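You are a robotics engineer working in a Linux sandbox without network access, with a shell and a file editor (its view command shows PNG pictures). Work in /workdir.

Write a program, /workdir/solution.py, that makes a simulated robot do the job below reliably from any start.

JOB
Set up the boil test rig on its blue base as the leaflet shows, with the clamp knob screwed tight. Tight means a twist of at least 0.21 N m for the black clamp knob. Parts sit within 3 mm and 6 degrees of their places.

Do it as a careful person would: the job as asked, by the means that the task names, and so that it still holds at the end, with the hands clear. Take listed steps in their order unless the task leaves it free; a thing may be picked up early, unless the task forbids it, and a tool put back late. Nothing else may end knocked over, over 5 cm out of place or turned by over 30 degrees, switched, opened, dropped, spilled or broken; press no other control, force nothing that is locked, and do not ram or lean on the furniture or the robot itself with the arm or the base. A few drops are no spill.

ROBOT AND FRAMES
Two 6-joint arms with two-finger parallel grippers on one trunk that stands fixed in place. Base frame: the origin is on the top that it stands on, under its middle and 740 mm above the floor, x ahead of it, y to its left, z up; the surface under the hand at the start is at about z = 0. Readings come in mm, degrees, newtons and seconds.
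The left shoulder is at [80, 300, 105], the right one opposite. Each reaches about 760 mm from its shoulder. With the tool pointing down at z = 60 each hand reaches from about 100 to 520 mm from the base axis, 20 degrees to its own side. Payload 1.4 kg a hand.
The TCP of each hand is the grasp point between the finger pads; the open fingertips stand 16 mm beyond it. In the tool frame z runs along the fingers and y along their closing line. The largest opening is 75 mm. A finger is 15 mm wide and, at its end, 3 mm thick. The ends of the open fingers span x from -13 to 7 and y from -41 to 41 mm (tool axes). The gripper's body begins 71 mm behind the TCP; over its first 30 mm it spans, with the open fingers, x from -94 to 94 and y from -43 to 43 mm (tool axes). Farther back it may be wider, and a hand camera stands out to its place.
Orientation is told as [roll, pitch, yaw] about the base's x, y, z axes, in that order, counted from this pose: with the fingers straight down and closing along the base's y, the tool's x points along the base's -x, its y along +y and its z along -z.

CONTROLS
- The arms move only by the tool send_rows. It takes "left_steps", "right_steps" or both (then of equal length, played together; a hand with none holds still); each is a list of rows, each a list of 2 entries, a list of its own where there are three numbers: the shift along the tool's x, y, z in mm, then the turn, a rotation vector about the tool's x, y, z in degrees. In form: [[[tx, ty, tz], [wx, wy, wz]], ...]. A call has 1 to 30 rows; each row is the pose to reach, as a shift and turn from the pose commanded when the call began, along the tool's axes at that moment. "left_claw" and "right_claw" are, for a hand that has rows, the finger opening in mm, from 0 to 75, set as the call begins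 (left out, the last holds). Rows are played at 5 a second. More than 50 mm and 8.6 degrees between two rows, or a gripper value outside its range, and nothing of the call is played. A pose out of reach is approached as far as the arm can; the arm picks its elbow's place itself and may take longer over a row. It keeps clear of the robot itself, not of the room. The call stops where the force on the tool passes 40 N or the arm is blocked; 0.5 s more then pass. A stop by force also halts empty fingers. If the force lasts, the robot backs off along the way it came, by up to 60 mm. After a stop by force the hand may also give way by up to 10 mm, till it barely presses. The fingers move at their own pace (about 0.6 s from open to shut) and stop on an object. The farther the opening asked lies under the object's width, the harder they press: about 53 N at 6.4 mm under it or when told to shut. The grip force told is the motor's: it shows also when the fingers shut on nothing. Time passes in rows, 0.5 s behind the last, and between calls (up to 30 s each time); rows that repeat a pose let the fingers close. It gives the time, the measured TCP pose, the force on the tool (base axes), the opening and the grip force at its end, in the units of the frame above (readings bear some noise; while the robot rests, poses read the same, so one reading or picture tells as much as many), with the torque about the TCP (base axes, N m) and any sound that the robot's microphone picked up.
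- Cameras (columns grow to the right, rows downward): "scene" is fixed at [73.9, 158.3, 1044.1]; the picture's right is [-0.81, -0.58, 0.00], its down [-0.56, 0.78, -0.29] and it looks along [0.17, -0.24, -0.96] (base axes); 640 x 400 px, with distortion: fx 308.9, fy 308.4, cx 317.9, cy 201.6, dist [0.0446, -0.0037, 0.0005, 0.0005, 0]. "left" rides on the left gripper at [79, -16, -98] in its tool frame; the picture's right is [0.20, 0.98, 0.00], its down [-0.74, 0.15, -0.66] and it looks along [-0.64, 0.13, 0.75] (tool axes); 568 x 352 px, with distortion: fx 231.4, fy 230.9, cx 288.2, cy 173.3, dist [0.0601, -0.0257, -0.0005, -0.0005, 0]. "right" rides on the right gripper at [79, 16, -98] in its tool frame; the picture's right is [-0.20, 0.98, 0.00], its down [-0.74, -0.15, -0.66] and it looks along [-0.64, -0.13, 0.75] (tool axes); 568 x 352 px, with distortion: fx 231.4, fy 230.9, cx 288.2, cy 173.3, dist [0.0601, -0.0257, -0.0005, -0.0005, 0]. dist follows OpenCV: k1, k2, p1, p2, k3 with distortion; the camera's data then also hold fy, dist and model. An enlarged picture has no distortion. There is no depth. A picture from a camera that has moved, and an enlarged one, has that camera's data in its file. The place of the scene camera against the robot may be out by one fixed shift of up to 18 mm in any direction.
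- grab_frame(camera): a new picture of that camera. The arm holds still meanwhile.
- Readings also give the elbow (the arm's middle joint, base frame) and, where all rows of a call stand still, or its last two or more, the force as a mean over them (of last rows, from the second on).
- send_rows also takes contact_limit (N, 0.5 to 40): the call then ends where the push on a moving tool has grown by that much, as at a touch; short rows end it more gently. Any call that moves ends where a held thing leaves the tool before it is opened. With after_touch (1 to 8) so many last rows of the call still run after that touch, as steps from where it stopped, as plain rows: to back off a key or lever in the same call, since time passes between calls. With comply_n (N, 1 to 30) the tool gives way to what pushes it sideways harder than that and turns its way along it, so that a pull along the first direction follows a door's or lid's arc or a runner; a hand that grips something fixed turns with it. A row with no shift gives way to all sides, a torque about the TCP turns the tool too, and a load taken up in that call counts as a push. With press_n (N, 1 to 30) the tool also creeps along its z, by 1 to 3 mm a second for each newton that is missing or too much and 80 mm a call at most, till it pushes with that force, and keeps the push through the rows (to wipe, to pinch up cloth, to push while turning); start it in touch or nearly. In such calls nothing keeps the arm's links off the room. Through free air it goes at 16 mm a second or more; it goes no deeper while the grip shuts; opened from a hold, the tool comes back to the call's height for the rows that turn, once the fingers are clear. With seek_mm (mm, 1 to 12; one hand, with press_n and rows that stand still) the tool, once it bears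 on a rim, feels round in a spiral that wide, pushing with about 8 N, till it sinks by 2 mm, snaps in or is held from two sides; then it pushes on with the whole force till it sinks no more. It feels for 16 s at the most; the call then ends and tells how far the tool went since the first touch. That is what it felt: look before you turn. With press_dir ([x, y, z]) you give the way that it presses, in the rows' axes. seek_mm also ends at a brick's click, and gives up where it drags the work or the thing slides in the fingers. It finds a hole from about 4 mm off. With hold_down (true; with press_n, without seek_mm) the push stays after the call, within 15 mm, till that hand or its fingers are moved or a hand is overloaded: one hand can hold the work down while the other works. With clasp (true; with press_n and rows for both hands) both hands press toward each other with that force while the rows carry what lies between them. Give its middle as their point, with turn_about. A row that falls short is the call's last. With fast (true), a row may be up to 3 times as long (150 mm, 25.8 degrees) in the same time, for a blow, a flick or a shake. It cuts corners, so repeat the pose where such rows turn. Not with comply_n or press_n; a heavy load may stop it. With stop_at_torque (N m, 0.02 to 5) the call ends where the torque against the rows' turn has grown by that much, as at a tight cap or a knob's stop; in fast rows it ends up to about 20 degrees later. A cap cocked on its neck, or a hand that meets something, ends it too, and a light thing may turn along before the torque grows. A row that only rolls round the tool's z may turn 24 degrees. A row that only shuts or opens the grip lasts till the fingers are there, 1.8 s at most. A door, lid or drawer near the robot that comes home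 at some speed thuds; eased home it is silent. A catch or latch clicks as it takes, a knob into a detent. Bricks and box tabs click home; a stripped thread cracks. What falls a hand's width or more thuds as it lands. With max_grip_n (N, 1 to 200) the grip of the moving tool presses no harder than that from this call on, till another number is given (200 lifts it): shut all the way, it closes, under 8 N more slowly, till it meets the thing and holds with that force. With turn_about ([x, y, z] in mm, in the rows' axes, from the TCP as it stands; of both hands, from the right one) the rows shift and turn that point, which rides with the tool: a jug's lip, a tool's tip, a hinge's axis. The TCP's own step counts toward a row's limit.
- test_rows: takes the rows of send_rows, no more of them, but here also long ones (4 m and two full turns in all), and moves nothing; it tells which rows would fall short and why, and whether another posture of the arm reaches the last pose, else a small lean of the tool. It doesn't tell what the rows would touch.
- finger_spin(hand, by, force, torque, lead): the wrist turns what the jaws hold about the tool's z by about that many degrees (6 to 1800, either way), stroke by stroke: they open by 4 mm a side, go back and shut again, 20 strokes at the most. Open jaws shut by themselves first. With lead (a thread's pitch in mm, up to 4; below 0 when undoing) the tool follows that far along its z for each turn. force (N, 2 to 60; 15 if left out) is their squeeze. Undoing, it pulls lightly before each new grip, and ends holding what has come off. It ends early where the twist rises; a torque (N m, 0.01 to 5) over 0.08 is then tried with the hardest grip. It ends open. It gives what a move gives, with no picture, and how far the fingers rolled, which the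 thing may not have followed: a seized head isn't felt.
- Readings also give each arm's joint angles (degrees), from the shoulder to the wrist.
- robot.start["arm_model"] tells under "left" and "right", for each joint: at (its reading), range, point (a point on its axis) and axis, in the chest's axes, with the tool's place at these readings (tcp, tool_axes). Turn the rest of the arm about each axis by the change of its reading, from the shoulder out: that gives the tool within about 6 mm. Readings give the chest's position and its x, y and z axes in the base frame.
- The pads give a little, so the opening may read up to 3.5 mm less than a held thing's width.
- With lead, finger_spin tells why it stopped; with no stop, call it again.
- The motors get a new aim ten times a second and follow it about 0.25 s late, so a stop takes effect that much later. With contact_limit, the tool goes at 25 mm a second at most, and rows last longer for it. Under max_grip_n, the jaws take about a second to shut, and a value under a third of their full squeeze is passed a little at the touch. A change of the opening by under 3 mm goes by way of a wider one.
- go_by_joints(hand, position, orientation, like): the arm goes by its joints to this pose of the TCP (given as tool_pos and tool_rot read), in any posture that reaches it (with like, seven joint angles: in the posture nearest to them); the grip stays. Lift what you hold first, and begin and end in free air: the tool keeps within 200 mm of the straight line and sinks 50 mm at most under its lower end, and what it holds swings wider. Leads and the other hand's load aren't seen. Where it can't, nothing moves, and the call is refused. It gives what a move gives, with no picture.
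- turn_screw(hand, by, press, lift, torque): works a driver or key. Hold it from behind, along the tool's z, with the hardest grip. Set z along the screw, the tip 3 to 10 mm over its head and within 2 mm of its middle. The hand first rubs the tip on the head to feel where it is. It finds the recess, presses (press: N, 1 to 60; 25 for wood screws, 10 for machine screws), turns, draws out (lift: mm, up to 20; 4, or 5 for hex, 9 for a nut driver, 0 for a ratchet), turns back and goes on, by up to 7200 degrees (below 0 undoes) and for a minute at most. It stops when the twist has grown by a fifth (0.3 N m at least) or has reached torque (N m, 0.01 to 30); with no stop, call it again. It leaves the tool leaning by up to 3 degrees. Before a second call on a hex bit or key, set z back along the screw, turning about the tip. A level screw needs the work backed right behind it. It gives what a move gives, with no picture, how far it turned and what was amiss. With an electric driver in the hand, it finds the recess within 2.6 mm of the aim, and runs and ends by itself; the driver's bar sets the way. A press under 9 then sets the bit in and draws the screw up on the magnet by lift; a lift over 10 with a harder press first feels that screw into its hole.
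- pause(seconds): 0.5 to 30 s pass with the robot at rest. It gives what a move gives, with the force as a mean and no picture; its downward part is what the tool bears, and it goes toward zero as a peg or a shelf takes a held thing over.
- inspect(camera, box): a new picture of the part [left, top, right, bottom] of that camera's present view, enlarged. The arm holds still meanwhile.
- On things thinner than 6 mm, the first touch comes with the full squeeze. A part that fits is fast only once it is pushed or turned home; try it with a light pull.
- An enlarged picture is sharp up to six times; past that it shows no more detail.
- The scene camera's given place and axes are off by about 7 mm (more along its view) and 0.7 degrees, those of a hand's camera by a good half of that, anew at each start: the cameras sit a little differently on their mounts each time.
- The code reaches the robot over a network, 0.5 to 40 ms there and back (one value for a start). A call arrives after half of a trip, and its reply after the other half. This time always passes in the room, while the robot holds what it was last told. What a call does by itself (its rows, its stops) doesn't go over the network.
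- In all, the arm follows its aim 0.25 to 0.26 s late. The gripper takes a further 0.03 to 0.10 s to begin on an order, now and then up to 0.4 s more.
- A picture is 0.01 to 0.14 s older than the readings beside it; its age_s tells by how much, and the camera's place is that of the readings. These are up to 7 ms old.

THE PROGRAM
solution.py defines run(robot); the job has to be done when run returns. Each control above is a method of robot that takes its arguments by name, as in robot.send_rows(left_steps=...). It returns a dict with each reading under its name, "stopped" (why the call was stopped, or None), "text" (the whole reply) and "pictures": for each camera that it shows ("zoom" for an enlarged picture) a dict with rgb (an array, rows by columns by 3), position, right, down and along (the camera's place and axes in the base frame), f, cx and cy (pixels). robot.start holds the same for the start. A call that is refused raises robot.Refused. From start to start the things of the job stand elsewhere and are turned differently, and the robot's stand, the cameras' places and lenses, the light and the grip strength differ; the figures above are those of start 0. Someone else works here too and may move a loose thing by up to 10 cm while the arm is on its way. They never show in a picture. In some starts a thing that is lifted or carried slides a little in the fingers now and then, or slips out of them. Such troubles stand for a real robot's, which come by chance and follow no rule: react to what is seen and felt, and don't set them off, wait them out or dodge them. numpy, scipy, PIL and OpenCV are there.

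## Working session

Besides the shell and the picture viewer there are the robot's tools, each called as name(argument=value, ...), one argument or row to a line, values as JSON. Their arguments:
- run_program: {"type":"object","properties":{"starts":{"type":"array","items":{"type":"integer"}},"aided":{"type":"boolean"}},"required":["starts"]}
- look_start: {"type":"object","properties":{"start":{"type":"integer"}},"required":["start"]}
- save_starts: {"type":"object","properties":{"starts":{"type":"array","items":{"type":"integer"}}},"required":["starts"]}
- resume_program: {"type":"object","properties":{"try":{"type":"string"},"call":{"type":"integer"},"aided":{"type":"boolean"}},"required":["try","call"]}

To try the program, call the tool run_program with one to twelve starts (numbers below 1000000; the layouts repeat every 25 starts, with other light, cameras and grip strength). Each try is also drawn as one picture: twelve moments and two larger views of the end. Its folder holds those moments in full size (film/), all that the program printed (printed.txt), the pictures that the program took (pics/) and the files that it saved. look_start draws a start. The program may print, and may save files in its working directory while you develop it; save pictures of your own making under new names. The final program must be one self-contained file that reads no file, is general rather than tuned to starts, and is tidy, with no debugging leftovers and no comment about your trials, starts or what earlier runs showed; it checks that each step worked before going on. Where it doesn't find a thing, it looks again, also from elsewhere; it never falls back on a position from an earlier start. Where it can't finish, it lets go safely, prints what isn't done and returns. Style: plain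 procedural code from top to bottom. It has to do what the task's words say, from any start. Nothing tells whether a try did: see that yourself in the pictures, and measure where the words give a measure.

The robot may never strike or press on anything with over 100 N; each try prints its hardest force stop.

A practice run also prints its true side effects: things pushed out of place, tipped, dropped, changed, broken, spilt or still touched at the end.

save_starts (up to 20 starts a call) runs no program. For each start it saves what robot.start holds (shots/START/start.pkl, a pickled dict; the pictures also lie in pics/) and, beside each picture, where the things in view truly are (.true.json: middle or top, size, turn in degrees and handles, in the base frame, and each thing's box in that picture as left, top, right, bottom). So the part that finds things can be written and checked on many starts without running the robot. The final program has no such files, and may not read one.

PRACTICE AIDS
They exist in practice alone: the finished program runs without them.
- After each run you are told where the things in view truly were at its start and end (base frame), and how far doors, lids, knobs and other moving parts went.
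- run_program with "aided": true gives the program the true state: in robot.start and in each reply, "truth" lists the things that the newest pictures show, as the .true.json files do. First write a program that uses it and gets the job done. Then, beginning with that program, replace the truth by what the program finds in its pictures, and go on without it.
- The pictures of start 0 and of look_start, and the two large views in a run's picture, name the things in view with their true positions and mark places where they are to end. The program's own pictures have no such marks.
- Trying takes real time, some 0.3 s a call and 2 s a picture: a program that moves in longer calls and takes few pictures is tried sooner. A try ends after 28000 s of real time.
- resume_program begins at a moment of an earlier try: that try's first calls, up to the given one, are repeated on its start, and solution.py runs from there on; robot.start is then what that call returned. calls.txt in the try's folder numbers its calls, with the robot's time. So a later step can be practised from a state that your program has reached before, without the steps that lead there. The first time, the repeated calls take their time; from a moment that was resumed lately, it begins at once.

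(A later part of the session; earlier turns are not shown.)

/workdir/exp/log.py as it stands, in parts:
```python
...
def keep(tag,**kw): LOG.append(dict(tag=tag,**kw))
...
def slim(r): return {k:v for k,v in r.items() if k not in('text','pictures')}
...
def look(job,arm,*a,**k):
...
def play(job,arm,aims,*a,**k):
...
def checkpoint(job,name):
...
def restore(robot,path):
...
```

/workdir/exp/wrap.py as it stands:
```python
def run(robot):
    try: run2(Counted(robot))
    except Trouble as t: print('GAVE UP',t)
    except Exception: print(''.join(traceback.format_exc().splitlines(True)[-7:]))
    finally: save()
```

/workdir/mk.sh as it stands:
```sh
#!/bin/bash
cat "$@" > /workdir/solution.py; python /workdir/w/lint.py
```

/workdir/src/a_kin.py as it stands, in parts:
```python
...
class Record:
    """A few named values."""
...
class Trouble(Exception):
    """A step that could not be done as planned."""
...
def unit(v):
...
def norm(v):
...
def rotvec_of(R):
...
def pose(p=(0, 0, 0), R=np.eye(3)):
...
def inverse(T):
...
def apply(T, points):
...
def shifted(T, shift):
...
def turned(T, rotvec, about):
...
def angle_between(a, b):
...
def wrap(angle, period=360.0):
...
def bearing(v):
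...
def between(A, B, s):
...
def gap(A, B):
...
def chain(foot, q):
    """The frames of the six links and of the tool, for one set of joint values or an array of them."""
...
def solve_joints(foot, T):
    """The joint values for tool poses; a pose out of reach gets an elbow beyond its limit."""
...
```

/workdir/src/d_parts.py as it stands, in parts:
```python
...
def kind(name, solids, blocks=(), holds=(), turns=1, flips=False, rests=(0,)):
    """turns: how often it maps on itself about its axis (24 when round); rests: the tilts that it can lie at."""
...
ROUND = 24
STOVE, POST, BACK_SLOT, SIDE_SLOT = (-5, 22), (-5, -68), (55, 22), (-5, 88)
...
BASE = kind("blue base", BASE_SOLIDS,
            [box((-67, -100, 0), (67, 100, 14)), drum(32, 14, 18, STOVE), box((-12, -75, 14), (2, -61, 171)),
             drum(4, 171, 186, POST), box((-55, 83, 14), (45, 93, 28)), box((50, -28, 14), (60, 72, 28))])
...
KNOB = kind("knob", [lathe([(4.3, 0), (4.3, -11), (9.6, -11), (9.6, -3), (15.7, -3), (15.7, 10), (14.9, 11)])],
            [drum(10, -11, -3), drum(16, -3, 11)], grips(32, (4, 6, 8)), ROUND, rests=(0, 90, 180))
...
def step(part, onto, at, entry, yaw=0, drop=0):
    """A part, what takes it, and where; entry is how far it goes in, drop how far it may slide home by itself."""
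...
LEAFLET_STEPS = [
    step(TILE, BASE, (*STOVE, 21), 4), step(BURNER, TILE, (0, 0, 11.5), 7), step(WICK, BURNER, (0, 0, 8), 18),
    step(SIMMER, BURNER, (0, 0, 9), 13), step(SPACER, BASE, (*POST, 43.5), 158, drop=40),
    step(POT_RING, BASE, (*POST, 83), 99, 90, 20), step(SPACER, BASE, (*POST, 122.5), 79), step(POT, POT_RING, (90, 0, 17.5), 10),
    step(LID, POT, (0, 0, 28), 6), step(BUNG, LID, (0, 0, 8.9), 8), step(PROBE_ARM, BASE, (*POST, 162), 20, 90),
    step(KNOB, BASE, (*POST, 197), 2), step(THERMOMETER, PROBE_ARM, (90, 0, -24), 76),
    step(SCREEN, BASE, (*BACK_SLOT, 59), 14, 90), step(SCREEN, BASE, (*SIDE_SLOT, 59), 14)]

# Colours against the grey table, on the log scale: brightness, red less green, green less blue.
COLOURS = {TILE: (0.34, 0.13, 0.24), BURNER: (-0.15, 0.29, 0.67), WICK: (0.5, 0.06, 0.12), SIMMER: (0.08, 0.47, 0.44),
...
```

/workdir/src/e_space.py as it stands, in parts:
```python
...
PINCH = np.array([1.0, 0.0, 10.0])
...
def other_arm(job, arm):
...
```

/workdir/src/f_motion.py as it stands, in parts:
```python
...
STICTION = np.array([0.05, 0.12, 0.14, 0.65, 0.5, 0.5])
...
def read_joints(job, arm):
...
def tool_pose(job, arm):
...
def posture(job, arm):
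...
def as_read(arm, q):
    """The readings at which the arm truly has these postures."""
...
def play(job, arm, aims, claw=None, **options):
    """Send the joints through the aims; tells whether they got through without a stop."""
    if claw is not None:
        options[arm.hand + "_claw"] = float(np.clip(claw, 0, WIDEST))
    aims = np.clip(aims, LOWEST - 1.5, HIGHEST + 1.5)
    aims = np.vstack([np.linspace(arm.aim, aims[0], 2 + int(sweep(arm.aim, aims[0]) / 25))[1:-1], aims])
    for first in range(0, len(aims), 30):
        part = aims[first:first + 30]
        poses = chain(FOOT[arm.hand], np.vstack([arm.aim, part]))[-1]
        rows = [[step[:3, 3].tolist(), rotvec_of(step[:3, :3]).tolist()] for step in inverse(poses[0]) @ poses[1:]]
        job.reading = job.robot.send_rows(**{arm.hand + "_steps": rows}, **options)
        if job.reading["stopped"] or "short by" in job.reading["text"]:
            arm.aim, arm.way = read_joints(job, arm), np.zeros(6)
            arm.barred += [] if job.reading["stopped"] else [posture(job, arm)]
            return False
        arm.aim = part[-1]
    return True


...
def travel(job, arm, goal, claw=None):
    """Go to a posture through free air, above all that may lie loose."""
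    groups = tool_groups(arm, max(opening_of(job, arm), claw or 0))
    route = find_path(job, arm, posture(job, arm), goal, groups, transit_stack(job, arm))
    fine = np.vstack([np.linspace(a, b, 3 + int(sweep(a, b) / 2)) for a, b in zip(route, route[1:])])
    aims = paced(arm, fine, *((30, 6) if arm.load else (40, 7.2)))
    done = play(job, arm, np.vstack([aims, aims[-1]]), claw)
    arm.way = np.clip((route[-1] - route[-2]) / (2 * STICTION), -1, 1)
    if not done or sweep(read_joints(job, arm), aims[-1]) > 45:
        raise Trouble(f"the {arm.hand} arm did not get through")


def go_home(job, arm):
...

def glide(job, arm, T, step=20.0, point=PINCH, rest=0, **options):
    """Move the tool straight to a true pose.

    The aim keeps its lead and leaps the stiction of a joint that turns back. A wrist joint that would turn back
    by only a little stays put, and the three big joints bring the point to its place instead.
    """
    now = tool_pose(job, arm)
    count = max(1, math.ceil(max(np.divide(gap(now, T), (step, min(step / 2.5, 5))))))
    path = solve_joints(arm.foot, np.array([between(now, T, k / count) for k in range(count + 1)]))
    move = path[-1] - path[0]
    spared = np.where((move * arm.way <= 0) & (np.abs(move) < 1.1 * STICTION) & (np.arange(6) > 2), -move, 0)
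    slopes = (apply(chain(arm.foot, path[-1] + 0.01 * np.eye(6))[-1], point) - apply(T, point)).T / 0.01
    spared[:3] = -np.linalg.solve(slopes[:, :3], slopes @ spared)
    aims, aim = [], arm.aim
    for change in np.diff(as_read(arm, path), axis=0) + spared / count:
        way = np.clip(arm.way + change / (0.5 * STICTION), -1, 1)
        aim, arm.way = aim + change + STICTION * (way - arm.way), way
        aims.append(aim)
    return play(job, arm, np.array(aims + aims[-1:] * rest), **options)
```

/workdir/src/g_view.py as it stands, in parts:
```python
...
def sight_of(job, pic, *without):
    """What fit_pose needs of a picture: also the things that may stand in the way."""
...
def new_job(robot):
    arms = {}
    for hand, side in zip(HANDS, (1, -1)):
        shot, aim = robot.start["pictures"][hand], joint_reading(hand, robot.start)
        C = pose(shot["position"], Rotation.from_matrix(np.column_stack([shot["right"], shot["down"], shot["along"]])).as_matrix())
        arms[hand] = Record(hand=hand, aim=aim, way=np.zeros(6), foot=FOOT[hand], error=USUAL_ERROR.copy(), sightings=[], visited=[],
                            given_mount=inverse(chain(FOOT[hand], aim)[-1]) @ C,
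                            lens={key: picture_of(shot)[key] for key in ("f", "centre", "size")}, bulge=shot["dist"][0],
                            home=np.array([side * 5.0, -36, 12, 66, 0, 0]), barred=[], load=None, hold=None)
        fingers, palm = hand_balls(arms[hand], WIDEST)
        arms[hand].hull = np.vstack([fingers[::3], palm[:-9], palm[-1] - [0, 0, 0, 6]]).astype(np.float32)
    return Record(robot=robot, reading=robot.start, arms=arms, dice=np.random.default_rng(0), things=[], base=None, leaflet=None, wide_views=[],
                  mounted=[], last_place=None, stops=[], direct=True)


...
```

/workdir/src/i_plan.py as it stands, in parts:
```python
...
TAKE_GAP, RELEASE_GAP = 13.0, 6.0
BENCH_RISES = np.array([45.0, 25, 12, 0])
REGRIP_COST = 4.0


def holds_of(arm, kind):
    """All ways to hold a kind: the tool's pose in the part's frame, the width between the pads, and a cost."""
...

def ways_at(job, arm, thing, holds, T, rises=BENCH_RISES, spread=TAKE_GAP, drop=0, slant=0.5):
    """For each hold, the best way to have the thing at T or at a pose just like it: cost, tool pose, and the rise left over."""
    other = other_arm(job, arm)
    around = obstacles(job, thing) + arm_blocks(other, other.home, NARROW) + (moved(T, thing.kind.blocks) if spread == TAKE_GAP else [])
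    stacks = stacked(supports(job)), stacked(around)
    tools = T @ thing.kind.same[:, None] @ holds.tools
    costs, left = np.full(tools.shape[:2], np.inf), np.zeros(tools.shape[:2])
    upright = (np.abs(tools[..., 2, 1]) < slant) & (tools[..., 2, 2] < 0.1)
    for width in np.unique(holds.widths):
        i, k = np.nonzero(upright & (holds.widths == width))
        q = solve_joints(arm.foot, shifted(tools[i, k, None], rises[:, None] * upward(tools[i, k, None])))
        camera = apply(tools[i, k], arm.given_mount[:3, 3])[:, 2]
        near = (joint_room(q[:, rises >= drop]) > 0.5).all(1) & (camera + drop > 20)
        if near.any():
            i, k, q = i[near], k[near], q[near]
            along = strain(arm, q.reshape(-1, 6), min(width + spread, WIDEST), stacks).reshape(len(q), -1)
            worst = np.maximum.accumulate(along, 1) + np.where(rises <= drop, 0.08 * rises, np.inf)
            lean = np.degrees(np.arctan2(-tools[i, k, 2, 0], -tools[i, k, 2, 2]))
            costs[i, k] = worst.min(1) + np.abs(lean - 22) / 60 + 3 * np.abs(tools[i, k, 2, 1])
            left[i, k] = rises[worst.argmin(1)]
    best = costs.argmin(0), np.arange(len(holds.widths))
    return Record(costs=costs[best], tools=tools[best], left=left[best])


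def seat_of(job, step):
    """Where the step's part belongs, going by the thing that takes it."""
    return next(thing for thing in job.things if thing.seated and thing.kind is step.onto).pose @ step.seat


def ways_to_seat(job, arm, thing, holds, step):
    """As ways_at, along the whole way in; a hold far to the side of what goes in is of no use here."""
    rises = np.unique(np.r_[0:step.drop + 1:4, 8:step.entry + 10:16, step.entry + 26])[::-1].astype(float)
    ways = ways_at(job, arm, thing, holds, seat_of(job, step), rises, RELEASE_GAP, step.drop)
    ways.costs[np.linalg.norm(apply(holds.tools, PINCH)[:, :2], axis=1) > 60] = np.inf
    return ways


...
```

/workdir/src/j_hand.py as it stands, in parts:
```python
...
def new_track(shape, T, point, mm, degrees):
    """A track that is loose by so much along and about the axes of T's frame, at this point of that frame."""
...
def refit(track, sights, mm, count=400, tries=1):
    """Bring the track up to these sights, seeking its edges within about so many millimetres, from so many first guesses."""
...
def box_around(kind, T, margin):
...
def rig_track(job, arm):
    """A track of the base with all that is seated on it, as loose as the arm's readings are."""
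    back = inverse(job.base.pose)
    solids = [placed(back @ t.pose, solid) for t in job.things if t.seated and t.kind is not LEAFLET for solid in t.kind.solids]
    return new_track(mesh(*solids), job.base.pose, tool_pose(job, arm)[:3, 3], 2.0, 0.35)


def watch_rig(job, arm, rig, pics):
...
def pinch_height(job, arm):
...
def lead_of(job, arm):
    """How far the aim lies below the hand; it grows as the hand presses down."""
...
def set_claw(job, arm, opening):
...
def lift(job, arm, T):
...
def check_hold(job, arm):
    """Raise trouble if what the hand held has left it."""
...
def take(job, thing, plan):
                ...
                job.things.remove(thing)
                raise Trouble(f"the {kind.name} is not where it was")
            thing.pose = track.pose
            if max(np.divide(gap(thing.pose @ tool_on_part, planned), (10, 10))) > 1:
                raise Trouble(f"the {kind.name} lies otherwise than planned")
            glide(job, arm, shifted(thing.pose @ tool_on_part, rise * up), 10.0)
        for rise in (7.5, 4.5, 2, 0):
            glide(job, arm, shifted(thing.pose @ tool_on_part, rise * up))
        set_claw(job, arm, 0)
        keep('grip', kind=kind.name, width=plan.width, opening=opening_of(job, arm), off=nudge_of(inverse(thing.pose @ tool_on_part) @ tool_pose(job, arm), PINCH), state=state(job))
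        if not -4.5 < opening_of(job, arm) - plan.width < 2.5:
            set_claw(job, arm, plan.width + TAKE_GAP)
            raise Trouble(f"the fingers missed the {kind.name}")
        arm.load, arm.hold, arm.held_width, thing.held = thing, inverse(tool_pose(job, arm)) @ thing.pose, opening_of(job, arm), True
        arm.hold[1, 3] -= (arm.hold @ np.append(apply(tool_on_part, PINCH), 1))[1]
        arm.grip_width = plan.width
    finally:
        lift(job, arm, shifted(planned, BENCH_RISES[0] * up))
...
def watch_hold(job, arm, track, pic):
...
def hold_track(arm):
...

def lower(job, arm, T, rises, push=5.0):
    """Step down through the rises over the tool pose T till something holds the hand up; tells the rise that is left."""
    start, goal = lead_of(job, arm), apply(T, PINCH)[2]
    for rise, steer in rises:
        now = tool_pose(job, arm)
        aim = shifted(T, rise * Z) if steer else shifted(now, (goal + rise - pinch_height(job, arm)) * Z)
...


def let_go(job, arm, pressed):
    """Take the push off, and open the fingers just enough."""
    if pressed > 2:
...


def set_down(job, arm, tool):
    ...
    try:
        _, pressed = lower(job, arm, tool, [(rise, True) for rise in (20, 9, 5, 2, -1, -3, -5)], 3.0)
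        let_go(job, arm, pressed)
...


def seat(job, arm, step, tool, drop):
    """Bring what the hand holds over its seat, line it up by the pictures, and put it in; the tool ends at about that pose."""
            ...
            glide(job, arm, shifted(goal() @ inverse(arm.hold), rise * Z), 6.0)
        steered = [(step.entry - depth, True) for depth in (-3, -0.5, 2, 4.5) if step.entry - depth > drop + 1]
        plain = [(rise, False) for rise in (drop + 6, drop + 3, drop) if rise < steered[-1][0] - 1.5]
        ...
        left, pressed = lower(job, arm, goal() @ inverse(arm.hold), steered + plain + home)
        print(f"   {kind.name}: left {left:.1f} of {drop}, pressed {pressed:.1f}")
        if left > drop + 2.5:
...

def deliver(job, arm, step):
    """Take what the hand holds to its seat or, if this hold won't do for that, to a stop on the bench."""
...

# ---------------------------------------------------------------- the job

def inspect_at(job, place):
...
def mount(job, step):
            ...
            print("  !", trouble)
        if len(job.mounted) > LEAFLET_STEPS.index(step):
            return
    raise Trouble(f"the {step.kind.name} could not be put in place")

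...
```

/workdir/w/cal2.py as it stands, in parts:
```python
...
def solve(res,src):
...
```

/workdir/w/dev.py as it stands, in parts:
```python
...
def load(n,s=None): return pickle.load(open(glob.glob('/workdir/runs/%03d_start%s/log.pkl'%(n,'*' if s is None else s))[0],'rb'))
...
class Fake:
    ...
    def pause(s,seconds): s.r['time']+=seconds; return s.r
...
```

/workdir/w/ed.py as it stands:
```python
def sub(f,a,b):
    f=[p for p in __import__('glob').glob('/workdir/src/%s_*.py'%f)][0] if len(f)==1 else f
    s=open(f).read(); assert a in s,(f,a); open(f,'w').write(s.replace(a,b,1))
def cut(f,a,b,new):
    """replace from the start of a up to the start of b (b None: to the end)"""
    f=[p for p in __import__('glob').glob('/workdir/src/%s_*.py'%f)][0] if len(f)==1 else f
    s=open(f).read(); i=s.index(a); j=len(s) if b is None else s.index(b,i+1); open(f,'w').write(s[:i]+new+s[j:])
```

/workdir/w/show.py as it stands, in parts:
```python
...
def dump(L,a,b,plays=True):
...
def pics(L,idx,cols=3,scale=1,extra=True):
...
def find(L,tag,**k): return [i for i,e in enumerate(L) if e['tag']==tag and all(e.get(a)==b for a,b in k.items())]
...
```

```bash
cd /workdir && cat > w/p1.py <<'E'
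exec(open('/workdir/w/ed.py').read())
cut('f','        if job.reading["stopped"] or "short by"','        arm.aim = part[-1]','''        job.stopped = job.reading["stopped"]
        if job.stopped or "short by" in job.reading["text"]:
            job.reading = job.robot.pause(seconds=0.6)
            arm.aim, arm.way = read_joints(job, arm), np.zeros(6)
            arm.barred += [] if job.stopped else [posture(job, arm)]
            return False
''')
sub('f','''        raise Trouble(f"the {arm.hand} arm did not get through")''','''        arm.aim = read_joints(job, arm)
        raise Trouble(f"the {arm.hand} arm did not get through")''')
cut('f','def glide(',None,'''def follow(job, arm, poses, **options):
    """Move the tool through true poses.

    The aim keeps its lead and leaps the stiction of a joint that turns back. A wrist joint that would turn back
    by only a little stays put, and the three big joints bring the pinch to its place instead.
    """
    path = np.vstack([posture(job, arm), solve_joints(arm.foot, np.array(poses))])
    move = path[-1] - path[0]
    spared = np.where((move * arm.way <= 0) & (np.abs(move) < 1.1 * STICTION) & (np.arange(6) > 2), -move, 0)
    slopes = (apply(chain(arm.foot, path[-1] + 0.01 * np.eye(6))[-1], PINCH) - apply(poses[-1], PINCH)).T / 0.01
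    spared[:3] = -np.linalg.solve(slopes[:, :3], slopes @ spared)
    aims, aim = [], arm.aim
    for change in np.diff(as_read(arm, path), axis=0) + spared / len(poses):
        way = np.clip(arm.way + change / (0.5 * STICTION), -1, 1)
        aim, arm.way = aim + change + STICTION * (way - arm.way), way
        aims.append(aim)
    return play(job, arm, np.array(aims), **options)


def glide(job, arm, T, step=20.0):
    """Move the tool straight to a true pose, by at most so many millimetres a row."""
    now = tool_pose(job, arm)
    count = max(1, math.ceil(max(np.divide(gap(now, T), (step, min(step / 2.5, 5))))))
    return follow(job, arm, [between(now, T, (k + 1) / count) for k in range(count)])
''')
sub('g','''mounted=[], ''','''mounted=[], stopped=None, ''')
sub('i','''drop=0, slant=0.5):
    """For each hold, the best way to have the thing at T or at a pose just like it: cost, tool pose, and the rise left over."""''','''drop=0, slant=0.5, stroke=0):
    """For each hold, the best way to have the thing at T or at a pose just like it: cost, tool pose, and the rise left over.

    A round thing may be asked to turn clockwise from there by so many degrees of stroke.
    """''')
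sub('i','''    best = costs.argmin(0)''','''    costs = np.max([np.roll(costs, k, 0) for k in range(1 + stroke * ROUND // 360)], 0)
    best = costs.argmin(0)''')
sub('i','''rises, RELEASE_GAP, step.drop)''','''rises, RELEASE_GAP, step.drop, stroke=STROKE * (step.kind is KNOB))''')
sub('i','''REGRIP_COST = 4.0
''','''REGRIP_COST = 4.0
STROKE = 75
''')
cut('j','def lower(','def let_go','''def lower(job, arm, T, rises, steer_down_to, push=5.0):
    """Step down through the rises over the tool pose T till something holds the hand up; tells the rise left and the push."""
    start, goal = lead_of(job, arm), apply(T, PINCH)[2]
    for rise in rises:
        height = pinch_height(job, arm)
        done = glide(job, arm, shifted(T, rise * Z) if rise >= steer_down_to else shifted(tool_pose(job, arm), (goal + rise - height) * Z), 6.0)
        keep('lower', rise=rise, off=apply(tool_pose(job, arm), PINCH) - apply(T, PINCH), rot=rotvec_of(tool_pose(job, arm)[:3, :3] @ T[:3, :3].T), lead=lead_of(job, arm) - start, force=job.reading[arm.hand + "_wrist_force"], stopped=job.reading["stopped"])
        check_hold(job, arm)
        start += np.clip(lead_of(job, arm) - start, 0, 0.1 * abs(height - pinch_height(job, arm)))
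        if not done or lead_of(job, arm) - start > push:
            break
    return pinch_height(job, arm) - goal, max(lead_of(job, arm) - start, 0)


''')
sub('j','''[(rise, True) for rise in (20, 9, 5, 2, -1, -3, -5)], 3.0)''','''(20, 9, 5, 2, -1, -3, -5), -9, 3.0)''')
cut('j','        steered = [','        print(f"   {kind.name}: left','''        rises = [rise for rise in step.entry + np.r_[3, 0.5, -2, -4.5, -8:-200:-9] if rise > drop + 1.5] + [drop] + [-1.5, -2.5, -3.5] * int(drop == 0)
        left, pressed = lower(job, arm, goal() @ inverse(arm.hold), rises, step.entry - 5)
''')
sub('j','''        set_claw(job, arm, 0)
''','''        if max(np.divide(gap(tool_pose(job, arm), thing.pose @ tool_on_part), (4, 3))) > 1:
            raise Trouble(f"the fingers could not get round the {kind.name}")
        set_claw(job, arm, 0)
''')
sub('j','''        let_go(job, arm, pressed)
        thing.pose = seat_of''','''        if kind is KNOB:
            return screw(job, arm, pressed)
        let_go(job, arm, pressed)
        thing.pose = seat_of''')
E
python w/p1.py; ls runs/024_start5/ck_*; cat > exp/e15.py <<'E'
def twist(job, arm, tool, axis, angle, pace, **options):
    count = math.ceil(abs(angle) / pace)
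    return follow(job, arm, [turned(tool, Z * angle * (k + 1) / count, axis) for k in range(count)], **options)

def screw(job, arm, pressed):
    knob=arm.load
    glide(job, arm, shifted(tool_pose(job, arm), (pressed - 2.5) * Z))
    axis=(tool_pose(job,arm)@arm.hold)[:3,3]
    print('knob at',axis,'stud',apply(job.base.pose,(*POST,186)))
    hold=arm.hold; first=tool_pose(job,arm)
    def note(tag):
        r=job.reading; h=arm.hand; T=tool_pose(job,arm)@hold
        keep('twist',what=tag,reading=slim(r),text=r['text'],pose=T)
        return f"{tag} {r['time']:.0f} yaw {bearing(tool_pose(job,arm)[:3,1]):.0f} p {T[:3,3]-axis} F {r[h+'_wrist_force']} M {r[h+'_torque']} {job.stopped or ''} {[x for x in r['text'].split(chr(10)) if x.startswith('heard')] or ''}"
    print(note('start'))
    ok=twist(job,arm,first,axis,-STROKE,5,stop_at_torque=0.3); print(note('first'))
    let_go(job,arm,0); set_claw(job,arm,45)
    stops=0
    for n in range(NS):
        track=new_track(KNOB.shape,knob.pose,knob.pose[:3,3],2,2)
        pic=look(job,arm,box_around(KNOB,knob.pose,15)); refit(track,[sight_of(job,pic,knob)],2,tries=3)
        keep('knob',n=pic['n'],kind='knob',pose=track.pose,share=track.share)
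        knob.pose=pose(track.pose[:3,3]); z=knob.pose[2,3]
        start=shifted(first,knob.pose[:3,3]-axis)
        twist(job,arm,turned(start,-Z*STROKE,knob.pose[:3,3]),knob.pose[:3,3],STROKE,7)
        track=new_track(KNOB.shape,knob.pose,knob.pose[:3,3],2,2)
        pic=look(job,arm,box_around(KNOB,knob.pose,15)); refit(track,[sight_of(job,pic,knob)],2,tries=3)
        keep('knob',n=pic['n'],kind='knob',pose=track.pose,share=track.share)
        start=shifted(first,track.pose[:3,3]-axis)
        glide(job,arm,start)
        play(job,arm,np.array([arm.aim]*2),0,max_grip_n=15)
        ok=twist(job,arm,start,track.pose[:3,3],-STROKE,5,stop_at_torque=0.25); t=note('turn')
        if n%5==0 or not ok: print(n,'z %.1f %.1f tilt %.1f sh %.2f'%(z,track.pose[2,3],angle_between(track.pose[:3,2],Z),track.share),t)
        set_claw(job,arm,45)
        stops=0 if ok else stops+1
        if stops>=2: break
    knob.seated=True; job.mounted.append(knob)
NS=60
def run2(robot):
    job=restore(robot,CK); job.reading=robot.start; job.stopped=None
    for a in job.arms.values(): a.barred=[]
    mount(job,LEAFLET_STEPS[11])
    for a in job.arms.values(): go_home(job,a)
E
echo "CK='$(ls /workdir/runs/024_start5/ck_11_*)'" >> exp/e15.py; ./mk.sh src/[a-j]_*.py exp/log.py exp/wrap.py exp/e15.py; tail -5 runs/024_start5/calls.txt
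```

```text
runs/024_start5/ck_0_93.pkl
runs/024_start5/ck_10_565.pkl
runs/024_start5/ck_11_608.pkl
runs/024_start5/ck_1_134.pkl
runs/024_start5/ck_2_178.pkl
runs/024_start5/ck_3_224.pkl
runs/024_start5/ck_4_267.pkl
runs/024_start5/ck_5_310.pkl
runs/024_start5/ck_6_370.pkl
runs/024_start5/ck_7_415.pkl
runs/024_start5/ck_8_458.pkl
runs/024_start5/ck_9_498.pkl
605 663.1 s send_rows
606 663.2 s inspect
607 663.2 s inspect
608 664.5 s send_rows
609 668.3 s send_rows
```

resume_program(
  try="024_start5",
  call=608,
)

```text
start 5: the program ran to its end; ended at 1023 s after 251 calls; force stops 0; side effects: none; picture: runs/025_start5/film.png
truly, at the start (base frame, mm): round heat tile middle [350.0, 331.0, 16.0], turned 80.0 degrees; brass test burner middle [145.0, 291.0, 11.0], turned 88.0 degrees; white wick roll middle [294.0, 216.0, 24.0], turned -25.0 degrees; copper simmer ring middle [436.0, 90.0, 15.0], turned -110.0 degrees; black spacer middle [195.0, -199.0, 39.0], turned 1.0 degrees; black spacer middle [294.0, -132.0, 39.0], turned -131.0 degrees; red pot ring middle [110.0, 118.0, 10.0], turned -62.0 degrees; small test pot middle [265.0, 490.0, 25.0], turned 175.0 degrees; cork lid middle [510.0, 370.0, 14.0], turned -56.0 degrees; orange probe bung middle [73.0, -153.0, 9.0], turned 37.0 degrees; green probe arm middle [126.0, -45.0, 10.0], turned -42.0 degrees; dial thermometer middle [300.0, -318.0, 21.0], turned -21.0 degrees; draft screen middle [425.0, 255.0, 54.0], turned -90.0 degrees; draft screen middle [425.0, 380.0, 54.0], turned -90.0 degrees; black clamp knob middle [419.0, -311.0, 11.0], turned 154.0 degrees; boil test rig board middle [344.0, 80.0, 25.0], turned -90.0 degrees
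truly, at the end (base frame, mm): round heat tile middle [309.0, 102.0, 30.0], turned 80.0 degrees; brass test burner middle [310.0, 102.0, 42.0], turned -96.0 degrees; copper simmer ring middle [309.0, 101.0, 50.0], turned -111.0 degrees; black spacer middle [308.0, 12.0, 131.0], turned 0.0 degrees; black spacer middle [308.0, 12.0, 53.0], turned 180.0 degrees; red pot ring middle [309.0, 68.0, 92.0], turned -90.0 degrees; small test pot middle [309.0, 103.0, 110.0], turned 0.0 degrees; cork lid middle [309.0, 104.0, 138.0], turned -131.0 degrees; orange probe bung middle [309.0, 104.0, 147.0], turned 97.0 degrees; green probe arm middle [308.0, 55.0, 171.0], turned -90.0 degrees; dial thermometer middle [300.0, -318.0, 21.0], turned -21.0 degrees; draft screen middle [424.0, 255.0, 54.0], turned -90.0 degrees; draft screen middle [424.0, 380.0, 54.0], turned -90.0 degrees; black clamp knob middle [308.0, 12.0, 192.0], turned 98.0 degrees; blue rig base middle [314.0, 80.0, 102.0], turned -90.0 degrees; boil test rig board middle [344.0, 80.0, 25.0], turned -90.0 degrees
665 s knob right cost 0.9 direct True
   knob: left -2.7 of 0.0, pressed 0.0
knob at [307.23  12.18 202.2 ] stud [308.31  10.86 195.  ]
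start 690 yaw 180 p [0. 0. 0.] F [2.0, 1.7, 1.8] M [-0.07, 0.0, 0.0]  
first 694 yaw 105 p [0.8  0.23 2.11] F [-0.5, -1.4, -1.6] M [0.03, 0.0, 0.06]  
0 z 199.9 199.7 tilt 0.7 sh 0.65 turn 706 yaw 106 p [-0.68 -0.58 -3.05] F [0.5, -1.2, -0.6] M [-0.06, 0.07, 0.07]  
5 z 198.2 199.0 tilt 0.5 sh 0.69 turn 759 yaw 106 p [ 0.06 -0.34 -4.83] F [0.3, -0.1, -0.3] M [-0.15, -0.02, 0.1]  
10 z 197.3 197.5 tilt 0.4 sh 0.68 turn 813 yaw 106 p [ 0.08  0.27 -7.2 ] F [0.9, -1.4, -4.7] M [-0.15, 0.01, 0.08]  
15 z 195.9 196.0 tilt 0.3 sh 0.69 turn 867 yaw 105 p [ 1.02  0.42 -7.5 ] F [0.8, -2.4, 0.1] M [0.0, 0.04, 0.01]  
20 z 194.8 194.3 tilt 0.7 sh 0.67 turn 920 yaw 105 p [-0.77 -0.32 -8.68] F [-0.2, -1.6, -0.9] M [0.01, -0.1, 0.08]  
25 z 193.3 192.6 tilt 0.2 sh 0.67 turn 973 yaw 105 p [  0.82   1.14 -10.96] F [0.5, -1.8, 0.9] M [0.15, -0.03, 0.03]  
  STOP 1007.3 ['follow', 'twist', 'screw'] None
28 z 192.7 192.6 tilt 0.4 sh 0.70 turn 1007 yaw 145 p [  1.51  -0.3  -11.68] F [0.5, 0.0, -0.3] M [0.1, 0.1, -0.04] stopped in row 9 (right hand): the torque grew by the amount asked; the commanded pose is now the measured one 
  STOP 1017.3 ['follow', 'twist', 'screw'] None
29 z 193.1 192.6 tilt 0.4 sh 0.71 turn 1017 yaw 172 p [  1.26   0.59 -10.94] F [-1.2, -1.3, -1.9] M [0.05, 0.09, -0.1] stopped in row 4 (right hand): the torque grew by the amount asked; the commanded pose is now the measured one
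```

```bash
cd /workdir && tail -32 runs/025_start5/calls.txt | tr '\n' ';'; cd w; cat > v37.py <<'E'
exec(open('show.py').read())
L=load(25,5)
P=[e for e in L if e['tag']=='play']
for e in P[-16:]:
    r=e['reading']; print(r['time'],e['by'][:2],e['kw'],r['right_grip_width'],r['right_grip_force'],r['right_torque'],round(bearing(e['tool'][:3,1]),1))
ks=find(L,'knob'); pics(L,[find(L,'rig')[-1],ks[0],ks[1],ks[-1]],2)
pickle.dump(L[ks[-1]]['pose'],open('knob.pkl','wb'))
E
python v37.py
```

```text
828 974.2 s inspect;829 977.4 s send_rows;830 977.4 s inspect;831 978.2 s send_rows;832 980.1 s send_rows;833 984.1 s send_rows;834 985.2 s send_rows;835 985.2 s inspect;836 988.4 s send_rows;837 988.4 s inspect;838 989.2 s send_rows;839 991.1 s send_rows;840 994.9 s send_rows;841 996.0 s send_rows;842 996.0 s inspect;843 999.0 s send_rows;844 999.0 s inspect;845 999.8 s send_rows;846 1001.9 s send_rows;847 1006.1 s send_rows;848 1007.3 s pause;849 1008.2 s send_rows;850 1008.2 s inspect;851 1012.0 s send_rows;852 1012.0 s inspect;853 1012.8 s send_rows;854 1014.7 s send_rows;855 1016.2 s send_rows;856 1017.3 s pause;857 1018.4 s send_rows;858 1019.8 s send_rows;859 1023.3 s send_rows;989.2 ['follow', 'glide'] {} 45.2 0.0 [0.01, -0.03, -0.06] -179.3
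991.1 ['screw', 'seat'] {'max_grip_n': 15} 31.0 14.4 [0.02, -0.05, -0.04] -178.7
994.9 ['follow', 'twist'] {'stop_at_torque': 0.25} 31.0 14.8 [-0.19, 0.02, 0.14] 105.6
996.0 ['set_claw', 'screw'] {} 45.3 0.1 [0.03, -0.02, 0.03] 104.5
999.0 ['follow', 'twist'] {} 45.3 0.0 [0.02, 0.0, -0.01] 177.8
999.8 ['follow', 'glide'] {} 45.3 0.0 [0.01, -0.04, -0.07] -179.2
1001.9 ['screw', 'seat'] {'max_grip_n': 15} 31.3 14.5 [-0.02, 0.03, -0.01] -178.9
1007.3 ['follow', 'twist'] {'stop_at_torque': 0.25} 30.6 11.7 [0.1, 0.1, -0.04] 144.7
1008.2 ['set_claw', 'screw'] {} 44.9 0.2 [0.0, -0.03, 0.01] 145.1
1012.0 ['follow', 'twist'] {} 44.9 0.2 [0.02, -0.06, -0.03] 178.8
1012.8 ['follow', 'glide'] {} 44.9 0.1 [0.03, -0.04, -0.05] -179.3
1014.7 ['screw', 'seat'] {'max_grip_n': 15} 31.0 14.3 [0.09, -0.24, -0.06] -178.7
1017.3 ['follow', 'twist'] {'stop_at_torque': 0.25} 30.8 13.2 [0.05, 0.09, -0.1] 172.2
1018.4 ['set_claw', 'screw'] {} 44.7 0.1 [0.04, -0.01, -0.01] 173.1
1019.8 ['follow', 'glide'] {} 44.7 0.1 [-0.02, -0.07, -0.02] 179.7
1023.3 ['travel', 'go_home'] {} 44.7 0.0 [-0.01, 0.04, 0.04] 92.0
```

View /workdir/w/a.png

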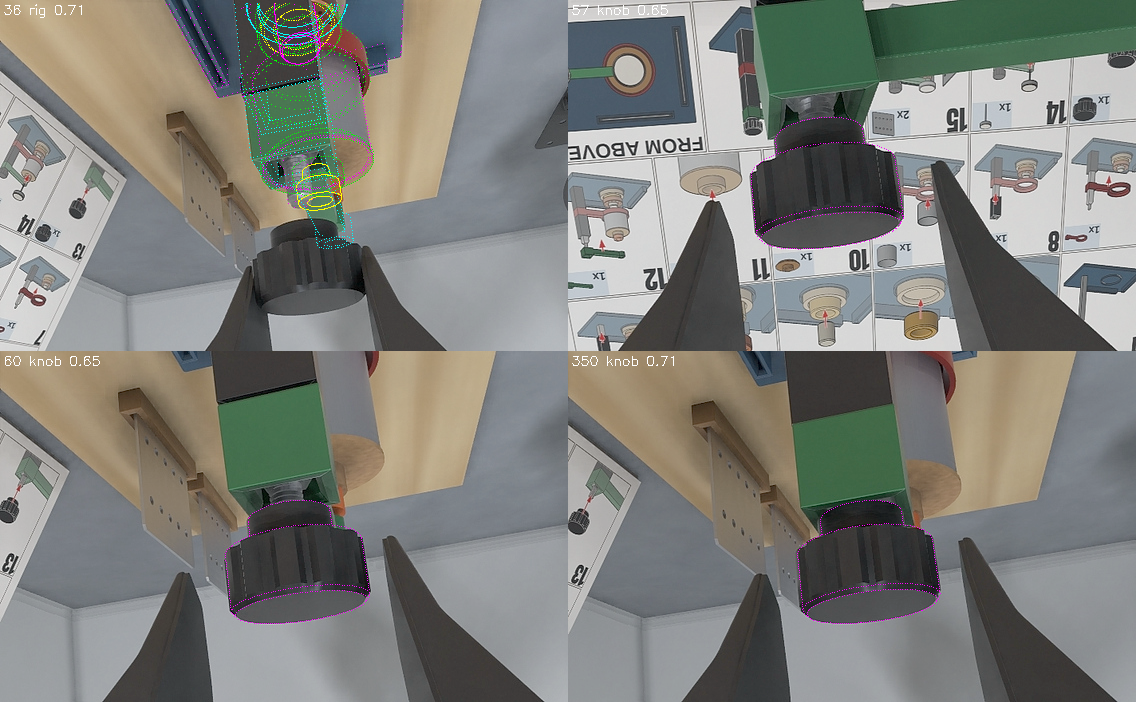

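```bash
cd /workdir && sed -n 1,4p exp/e15.py > exp/e16.py && cat >> exp/e16.py <<'E'
def run2(robot):
    job=restore(robot,CK); job.reading=robot.start; job.stopped=None
    for a in job.arms.values(): a.barred=[]; a.aim=read_joints(job,a)
    arm=job.arms['right']; K=pickle.load(open('/workdir/w/knob.pkl','rb')); axis=K[:3,3]
    play(job,arm,np.array([arm.aim]*2),0,max_grip_n=200); start=tool_pose(job,arm); out=[]
    a0=arm.aim.copy(); r0=read_joints(job,arm)
    for ang in np.r_[5:25:5,25:100:2.5]:
        q=as_read(arm,solve_joints(arm.foot,turned(start,-Z*ang,axis))[None])[0]
        play(job,arm,np.array([q+a0-r0]*3)); r=job.reading
        print(ang,'%.1f'%wrap(bearing(start[:3,1])-bearing(tool_pose(job,arm)[:3,1])),r['right_torque'],r['right_wrist_force'],r['right_grip_width'],job.stopped or '',[x for x in r['text'].split('\n') if x.startswith('heard')] or '')
        if r['right_torque'][2]>2: break
    set_claw(job,arm,45); print(job.reading['right_torque'],'%.1f'%wrap(bearing(start[:3,1])-bearing(tool_pose(job,arm)[:3,1])))
E
tail -1 exp/e15.py >> exp/e16.py; ./mk.sh src/[a-j]_*.py exp/log.py exp/wrap.py exp/e16.py
```

```text
UNDEFINED screw in seat
```

resume_program(
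  try="025_start5",
  call=845,
)

```text
start 5: the program ran to its end; ended at 1042 s after 37 calls; force stops 0; side effects: none; picture: runs/026_start5/film.png
truly, at the start (base frame, mm): round heat tile middle [350.0, 331.0, 16.0], turned 80.0 degrees; brass test burner middle [145.0, 291.0, 11.0], turned 88.0 degrees; white wick roll middle [294.0, 216.0, 24.0], turned -25.0 degrees; copper simmer ring middle [436.0, 90.0, 15.0], turned -110.0 degrees; black spacer middle [195.0, -199.0, 39.0], turned 1.0 degrees; black spacer middle [294.0, -132.0, 39.0], turned -131.0 degrees; red pot ring middle [110.0, 118.0, 10.0], turned -62.0 degrees; small test pot middle [265.0, 490.0, 25.0], turned 175.0 degrees; cork lid middle [510.0, 370.0, 14.0], turned -56.0 degrees; orange probe bung middle [73.0, -153.0, 9.0], turned 37.0 degrees; green probe arm middle [126.0, -45.0, 10.0], turned -42.0 degrees; dial thermometer middle [300.0, -318.0, 21.0], turned -21.0 degrees; draft screen middle [425.0, 255.0, 54.0], turned -90.0 degrees; draft screen middle [425.0, 380.0, 54.0], turned -90.0 degrees; black clamp knob middle [419.0, -311.0, 11.0], turned 154.0 degrees; boil test rig board middle [344.0, 80.0, 25.0], turned -90.0 degrees
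truly, at the end (base frame, mm): black spacer middle [307.0, 12.0, 131.0], turned -1.0 degrees; black spacer middle [306.0, 12.0, 52.0], turned 179.0 degrees; red pot ring middle [308.0, 68.0, 92.0], turned -91.0 degrees; small test pot middle [309.0, 103.0, 111.0], turned -1.0 degrees; cork lid middle [309.0, 103.0, 138.0], turned -132.0 degrees; orange probe bung middle [308.0, 103.0, 147.0], turned 97.0 degrees; green probe arm middle [307.0, 55.0, 171.0], turned -91.0 degrees; dial thermometer middle [300.0, -318.0, 21.0], turned -21.0 degrees; draft screen middle [424.0, 255.0, 54.0], turned -90.0 degrees; draft screen middle [424.0, 380.0, 54.0], turned -90.0 degrees; black clamp knob middle [307.0, 12.0, 192.0], turned 43.0 degrees; blue rig base middle [312.0, 80.0, 102.0], turned -91.0 degrees; boil test rig board middle [343.0, 80.0, 25.0], turned -90.0 degrees; boil test rig leaflet middle [612.0, 78.0, 133.0], turned -90.0 degrees
5.0 4.0 [-0.13, 0.27, 0.07] [3.6, 2.1, 2.1] 30.9  
10.0 9.4 [-0.08, 0.41, 0.13] [4.9, 1.9, 2.0] 30.9  
15.0 14.5 [0.18, 0.3, 0.11] [3.7, 0.8, 1.3] 30.9  
20.0 19.4 [0.18, 0.27, 0.06] [5.0, 1.4, 0.4] 30.9  
25.0 23.9 [0.14, 0.15, 0.09] [4.1, 1.8, 1.0] 30.9  
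27.5 26.4 [0.05, 0.33, 0.1] [5.3, 0.6, 1.9] 30.9  
30.0 29.1 [0.11, 0.0, 0.06] [2.6, 1.3, -0.1] 30.9  
32.5 31.3 [0.09, 0.24, 0.07] [3.8, 1.1, 0.8] 30.3  
35.0 33.8 [0.14, 0.05, 0.05] [3.7, 1.5, 0.2] 30.3  
37.5 36.6 [0.12, -0.03, 0.05] [4.0, 0.4, 0.4] 30.3  
40.0 38.8 [0.05, -0.05, 0.07] [2.5, 1.2, 0.4] 30.3  
42.5 41.3 [-0.01, 0.14, 0.06] [2.9, -0.7, -0.1] 30.3  
45.0 43.9 [0.08, 0.11, 0.11] [2.5, -0.9, -1.2] 30.3  
47.5 46.1 [0.08, 0.13, 0.13] [2.6, -1.0, -1.1] 30.3  
50.0 48.9 [0.07, 0.24, 0.13] [2.8, -0.2, 0.9] 30.3  
52.5 51.7 [0.16, 0.39, 0.1] [3.5, -1.9, 1.4] 30.3  
55.0 53.9 [0.09, 0.17, 0.19] [3.1, -2.0, 0.1] 30.3  
57.5 56.1 [0.17, 0.11, 0.15] [3.1, -1.6, -0.2] 30.3  
60.0 58.8 [0.14, 0.09, 0.13] [3.5, -1.3, -0.3] 30.3  
62.5 61.6 [0.27, 0.4, 0.27] [4.1, -2.2, -0.2] 30.3  
65.0 63.6 [0.1, 0.22, 0.18] [3.5, -1.4, 0.4] 30.3  
67.5 66.0 [0.11, 0.2, 0.23] [2.4, -2.3, 0.7] 30.2  
70.0 68.2 [0.11, 0.2, 0.23] [3.3, -2.4, -0.1] 30.2  
72.5 71.0 [0.29, 0.27, 0.34] [4.0, -2.9, 0.9] 30.2  
75.0 73.4 [0.28, 0.25, 0.35] [3.4, -3.4, 0.7] 30.2  
77.5 75.7 [0.18, 0.34, 0.31] [3.9, -3.2, -0.5] 30.2  
80.0 78.1 [0.25, 0.37, 0.39] [4.2, -3.5, 0.8] 30.2  
82.5 80.4 [0.22, 0.34, 0.39] [5.3, -2.6, -0.7] 30.2  
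85.0 82.4 [0.36, 0.35, 0.53] [3.1, -4.8, 0.0] 30.3  
87.5 84.8 [0.04, 0.16, 0.42] [2.1, -3.0, -0.2] 30.3  
90.0 87.0 [-0.03, 0.22, 0.47] [2.2, -3.1, -0.4] 30.3  
92.5 89.6 [0.22, 0.31, 0.57] [3.3, -4.6, -0.3] 30.3  
95.0 91.9 [0.01, 0.24, 0.53] [2.7, -2.5, -0.2] 30.3  
97.5 94.0 [-0.14, 0.31, 0.52] [4.7, -0.9, 0.2] 30.3  
  STOP 1041.5 ['set_claw', 'run2', 'run'] None
[0.02, 0.0, 0.02] 94.1
```

```bash
cd /workdir
cat > w/p1.py <<'E'
exec(open('/workdir/w/ed.py').read())
sub('d','''step(KNOB, BASE, (*POST, 197), 2)''','''step(KNOB, BASE, (*POST, 191), 7)''')
sub('i',''', step.drop, stroke=STROKE * (step.kind is KNOB))''',''', step.drop)''')
sub('i','''STROKE = 75
''','')
sub('j','''        if kind is KNOB:
            return screw(job, arm, pressed)
''','')
sub('j','''tool_pose(job, arm)[:3, 3], 2.0, 0.35)''','''tool_pose(job, arm)[:3, 3], 2.0, (0.35, 0.35, 0.6))''')
cut('j','def seat(job','def deliver','''def refit_seated(job, thing, rig, pics, mm=0.8, degrees=(1.5, 1.5, 2.0)):
    """See how a thing sits on the rig, whose own place these pictures have shown; gives its track."""
    shift = rig.pose @ inverse(job.base.pose)
    track = new_track(thing.kind.shape, thing.pose, thing.pose[:3, 3], mm, degrees)
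    sights = [(pic, inverse(shift) @ C, blockers) for pic, C, blockers in (sight_of(job, pic, thing) for pic in pics)]
    if refit(track, sights, 2.5, tries=5) and track.in_view > 0.15:
        thing.pose = track.pose
    keep('seated', n=pics[0]['n'], kind=thing.kind.name, pose=shift @ track.pose, share=track.share, in_view=track.in_view, rel=inverse(job.base.pose) @ thing.pose)
    return track


def seat(job, arm, step, tool, drop):
    """Bring what the hand holds over its seat, line it up by the pictures, and put it in; the tool ends at about that pose."""
    thing, kind = arm.load, arm.load.kind
    alike = min(kind.same, key=lambda S: gap(seat_of(job, step) @ S, tool @ arm.hold)[1])
    hover = shifted(tool, (step.entry + 26) * Z)
    travel(job, arm, solve_joints(arm.foot, hover))
    check_hold(job, arm)
    rig, hold = rig_track(job, arm), hold_track(arm)

    def goal():
        return rig.pose @ inverse(job.base.pose) @ seat_of(job, step) @ alike

    try:
        for rise in (step.entry + 15, step.entry + 8, step.entry + 5.5):
            now = tool_pose(job, arm) @ arm.hold
            pics = [look(job, arm, np.vstack([box_around(kind, now, 8), box_around(kind, shifted(now, -30 * Z), 14)])), look(job, arm)]
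            watch_hold(job, arm, hold, pics[0])
            watch_rig(job, arm, rig, pics)
            keep('rig', n=pics[0]['n'], pose=rig.pose, share=rig.share, in_view=rig.in_view, goal=goal(), off=apply(rig.pose @ inverse(job.base.pose), now[:3, 3]) - now[:3, 3])
            if step.onto is not BASE:
                refit_seated(job, receiver(job, step), rig, pics[:1])
            glide(job, arm, shifted(goal() @ inverse(arm.hold), rise * Z), 6.0)
        rises = [rise for rise in step.entry + np.r_[3, 0.5, -2, -4.5, -8:-200:-9] if rise > drop + 1.5] + [drop] + [-1.5, -2.5, -3.5] * int(drop == 0)
        left, pressed = lower(job, arm, goal() @ inverse(arm.hold), rises, step.entry - 5)
        if left > drop + 2.5:
            raise Trouble(f"the {kind.name} stopped {left:.0f} mm short of its seat")
        let_go(job, arm, pressed)
        thing.pose = seat_of(job, step) @ alike
        lift(job, arm, shifted(tool_pose(job, arm), 22 * Z))
        pics = [look(job, arm, box_around(kind, thing.pose, 25)), look(job, arm)]
        watch_rig(job, arm, rig, pics)
        part = refit_seated(job, thing, rig, pics[:1], 1.5, 2.5)
        print(f"   left {left:.1f}/{drop:.0f} pressed {pressed:.1f} seen {part.share:.2f} {part.in_view:.2f} off", apply(inverse(job.base.pose), thing.pose[:3, 3]) - step.place[:3, 3], np.round(rotvec_of((job.base.pose @ step.place @ alike)[:3, :3] @ thing.pose[:3, :3].T), 1)[:2 if len(kind.same) >= ROUND else 3])
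        thing.seated = True
        job.mounted.append(thing)
    finally:
        lift(job, arm, hover)


''')
cut('i','def seat_of(','def ways_to_seat','''def receiver(job, step):
    return next(thing for thing in job.things if thing.seated and thing.kind is step.onto)


def seat_of(job, step):
    """Where the step's part goes in the thing that takes it; within the play that it has there, toward its true place."""
    on, place = receiver(job, step).pose @ step.seat, job.base.pose @ step.place
    way = (place[:3, 3] - on[:3, 3]) * [1, 1, 0]
    return pose(on[:3, 3] + unit(way) * min(norm(way), 0.6), place[:3, :3])


''')
sub('d','''# Colours against''','''PLACES = {BASE: np.eye(4)}
for each in LEAFLET_STEPS:
    each.place = PLACES[each.kind] = PLACES[each.onto] @ each.seat

# Colours against''')
sub('j','''        if len(job.mounted) > LEAFLET_STEPS.index(step):
            return
''','''        if len(job.mounted) > LEAFLET_STEPS.index(step):
            return tighten(job, job.mounted[-1]) if step.kind is KNOB else None
''')
sub('j','''# ---------------------------------------------------------------- the job
''','''# ---------------------------------------------------------------- screwing the knob tight
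# The arm cannot point straight down that high, so the hand swings round the stud, stroke by stroke.

KNOB_DOWN = 183.5
FIRM_TWIST = 0.3
USUAL_DRAG = 0.08


def plan_strokes(job, knob):
    """The arm, the tool's pose at the start of a stroke, the width of the knob there, and the stroke's angle."""
    best = Record(cost=np.inf)
    for arm in job.arms.values():
        holds = holds_of(arm, KNOB)
        for stroke in (120, 105, 90, 75, 60, 45):
            ways = ways_at(job, arm, knob, holds, knob.pose, np.array([25.0, 0, -8]), drop=-8, stroke=stroke)
            costs = ways.costs + holds.costs + 400 / stroke
            if costs.min() < best.cost:
                best = Record(arm=arm, tool=ways.tools[costs.argmin()], width=holds.widths[costs.argmin()], stroke=stroke, cost=costs.min())
    if best.cost == np.inf:
        raise Trouble("there is no way to turn the knob")
    return best


def twist_felt(job, arm, axis):
    lever = (tool_pose(job, arm)[:3, 3] - axis) / 1000
    return job.reading[arm.hand + "_torque"][2] + np.cross(lever, job.reading[arm.hand + "_wrist_force"])[2]


def turn_once(job, plan, start, axis, drags, twists, leap):
    """One clockwise stroke in leaps, and in small steps once the knob resists; gives the angle and whether it is firm.

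    drags keeps what was felt at each angle before, which is the arm's own friction; twists keeps what went beyond it.
    """
    arm, angle = plan.arm, 0
    while angle < plan.stroke:
        goal = min(angle + 5 if twists[-1] > 0.12 else (angle // leap + 1) * leap, plan.stroke)
        angles = [*np.linspace(angle, goal, 1 + math.ceil((goal - angle) / 6))[1:], goal]
        done, angle = follow(job, arm, [turned(start, -Z * a, axis) for a in angles]), goal
        felt, before = twist_felt(job, arm, axis), drags.setdefault(round(angle / 15), [USUAL_DRAG] * 2)
        twists.append(felt - np.median(before))
        keep('twist', angle=angle, felt=felt, net=twists[-1])
        before += [felt] if twists[-1] < 0.12 else []
        if not done or np.mean(twists[-3:]) > FIRM_TWIST:
            return angle, done
    return angle, False


def tighten(job, knob):
    """Turn the knob down its thread till it is home and resists firmly."""
    knob.pose = pose(knob.pose[:3, 3])
    plan = plan_strokes(job, knob)
    arm, tool, spot = plan.arm, plan.tool, knob.pose[:3, 3].copy()
    print(f"{job.reading['time']:.0f} s strokes of {plan.stroke} {arm.hand} cost {plan.cost:.1f}")
    go_home(job, other_arm(job, arm))
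    travel(job, arm, solve_joints(arm.foot, shifted(tool, 25 * Z)), plan.width + TAKE_GAP)
    glide(job, arm, shifted(tool, 10 * Z))
    rig, drags, twists = rig_track(job, arm), {}, [0.0] * 3
    try:
        for stroke in range(round(12 * 360 / plan.stroke)):
            pics = [look(job, arm, box_around(KNOB, knob.pose, 30))]
            refit(rig, [sight_of(job, pics[0], *job.mounted, job.base)], 2.5, 900) if stroke == 0 else None
            track = new_track(KNOB.shape, knob.pose, knob.pose[:3, 3], 1.5, 1.5)
            refit(track, [sight_of(job, pics[0], knob)], 2, tries=3)
            keep('knob', n=pics[0]['n'], kind='knob', pose=track.pose, share=track.share)
            knob.pose = pose(track.pose[:3, 3])
            axis = knob.pose[:3, 3]
            left = apply(inverse(rig.pose), axis)[2] - KNOB_DOWN
            start = shifted(tool, axis - spot)
            glide(job, arm, start)
            set_claw(job, arm, 0)
            angle, firm = turn_once(job, plan, start, axis, drags, twists, 45 if left > 2.5 else 15)
            set_claw(job, arm, plan.width + TAKE_GAP)
            if firm and left < 2:
                print(f"   tight after {stroke} strokes, left {left:.1f}", np.round(twists[-7:], 2))
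                return
            follow(job, arm, [turned(start, -Z * a, axis) for a in np.linspace(angle, 0, 1 + math.ceil(angle / 7.5))[1:]])
    finally:
        lift(job, arm, shifted(tool_pose(job, arm), 25 * Z))
    raise Trouble("the knob did not come tight")


# ---------------------------------------------------------------- the job
''')
sub('i','''np.where(rises <= drop, 0.08 * rises, np.inf)''','''np.where(rises <= drop, 0.08 * rises.clip(0), np.inf)''')
E
python w/p1.py; cat > exp/e15.py <<'E'
def run2(robot):
    job=restore(robot,CK); job.reading=robot.start; job.stopped=None
    for a in job.arms.values(): a.barred=[]
    robot.calls=int(CK[:-4].split('_')[-1])
    for i in range(len(job.mounted),15):
        checkpoint(job,i); mount(job,LEAFLET_STEPS[i])
    for a in job.arms.values(): go_home(job,a)
E
echo "CK='$(ls /workdir/runs/024_start5/ck_11_*)'" >> exp/e15.py; ./mk.sh src/[a-j]_*.py exp/log.py exp/wrap.py exp/e15.py; python -c "
import json;print(json.load(open('shots/5/pics/000_scene.true.json'))['things'][:2])"
```

```text
[{'name': 'round heat tile', 'centre': [350.0, 331.0, 16.0], 'size': [56.0, 56.0, 14.0], 'yaw': 80.0, 'tilt': 0, 'foot_top_z': [9.0, 23.0], 'box': [310, 124, 331, 142]}, {'name': 'brass test burner', 'centre': [145.0, 291.0, 11.0], 'size': [40.0, 40.0, 22.0], 'yaw': 88.0, 'tilt': 0, 'foot_top_z': [0.0, 22.0], 'box': [247, 161, 264, 178]}]
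```

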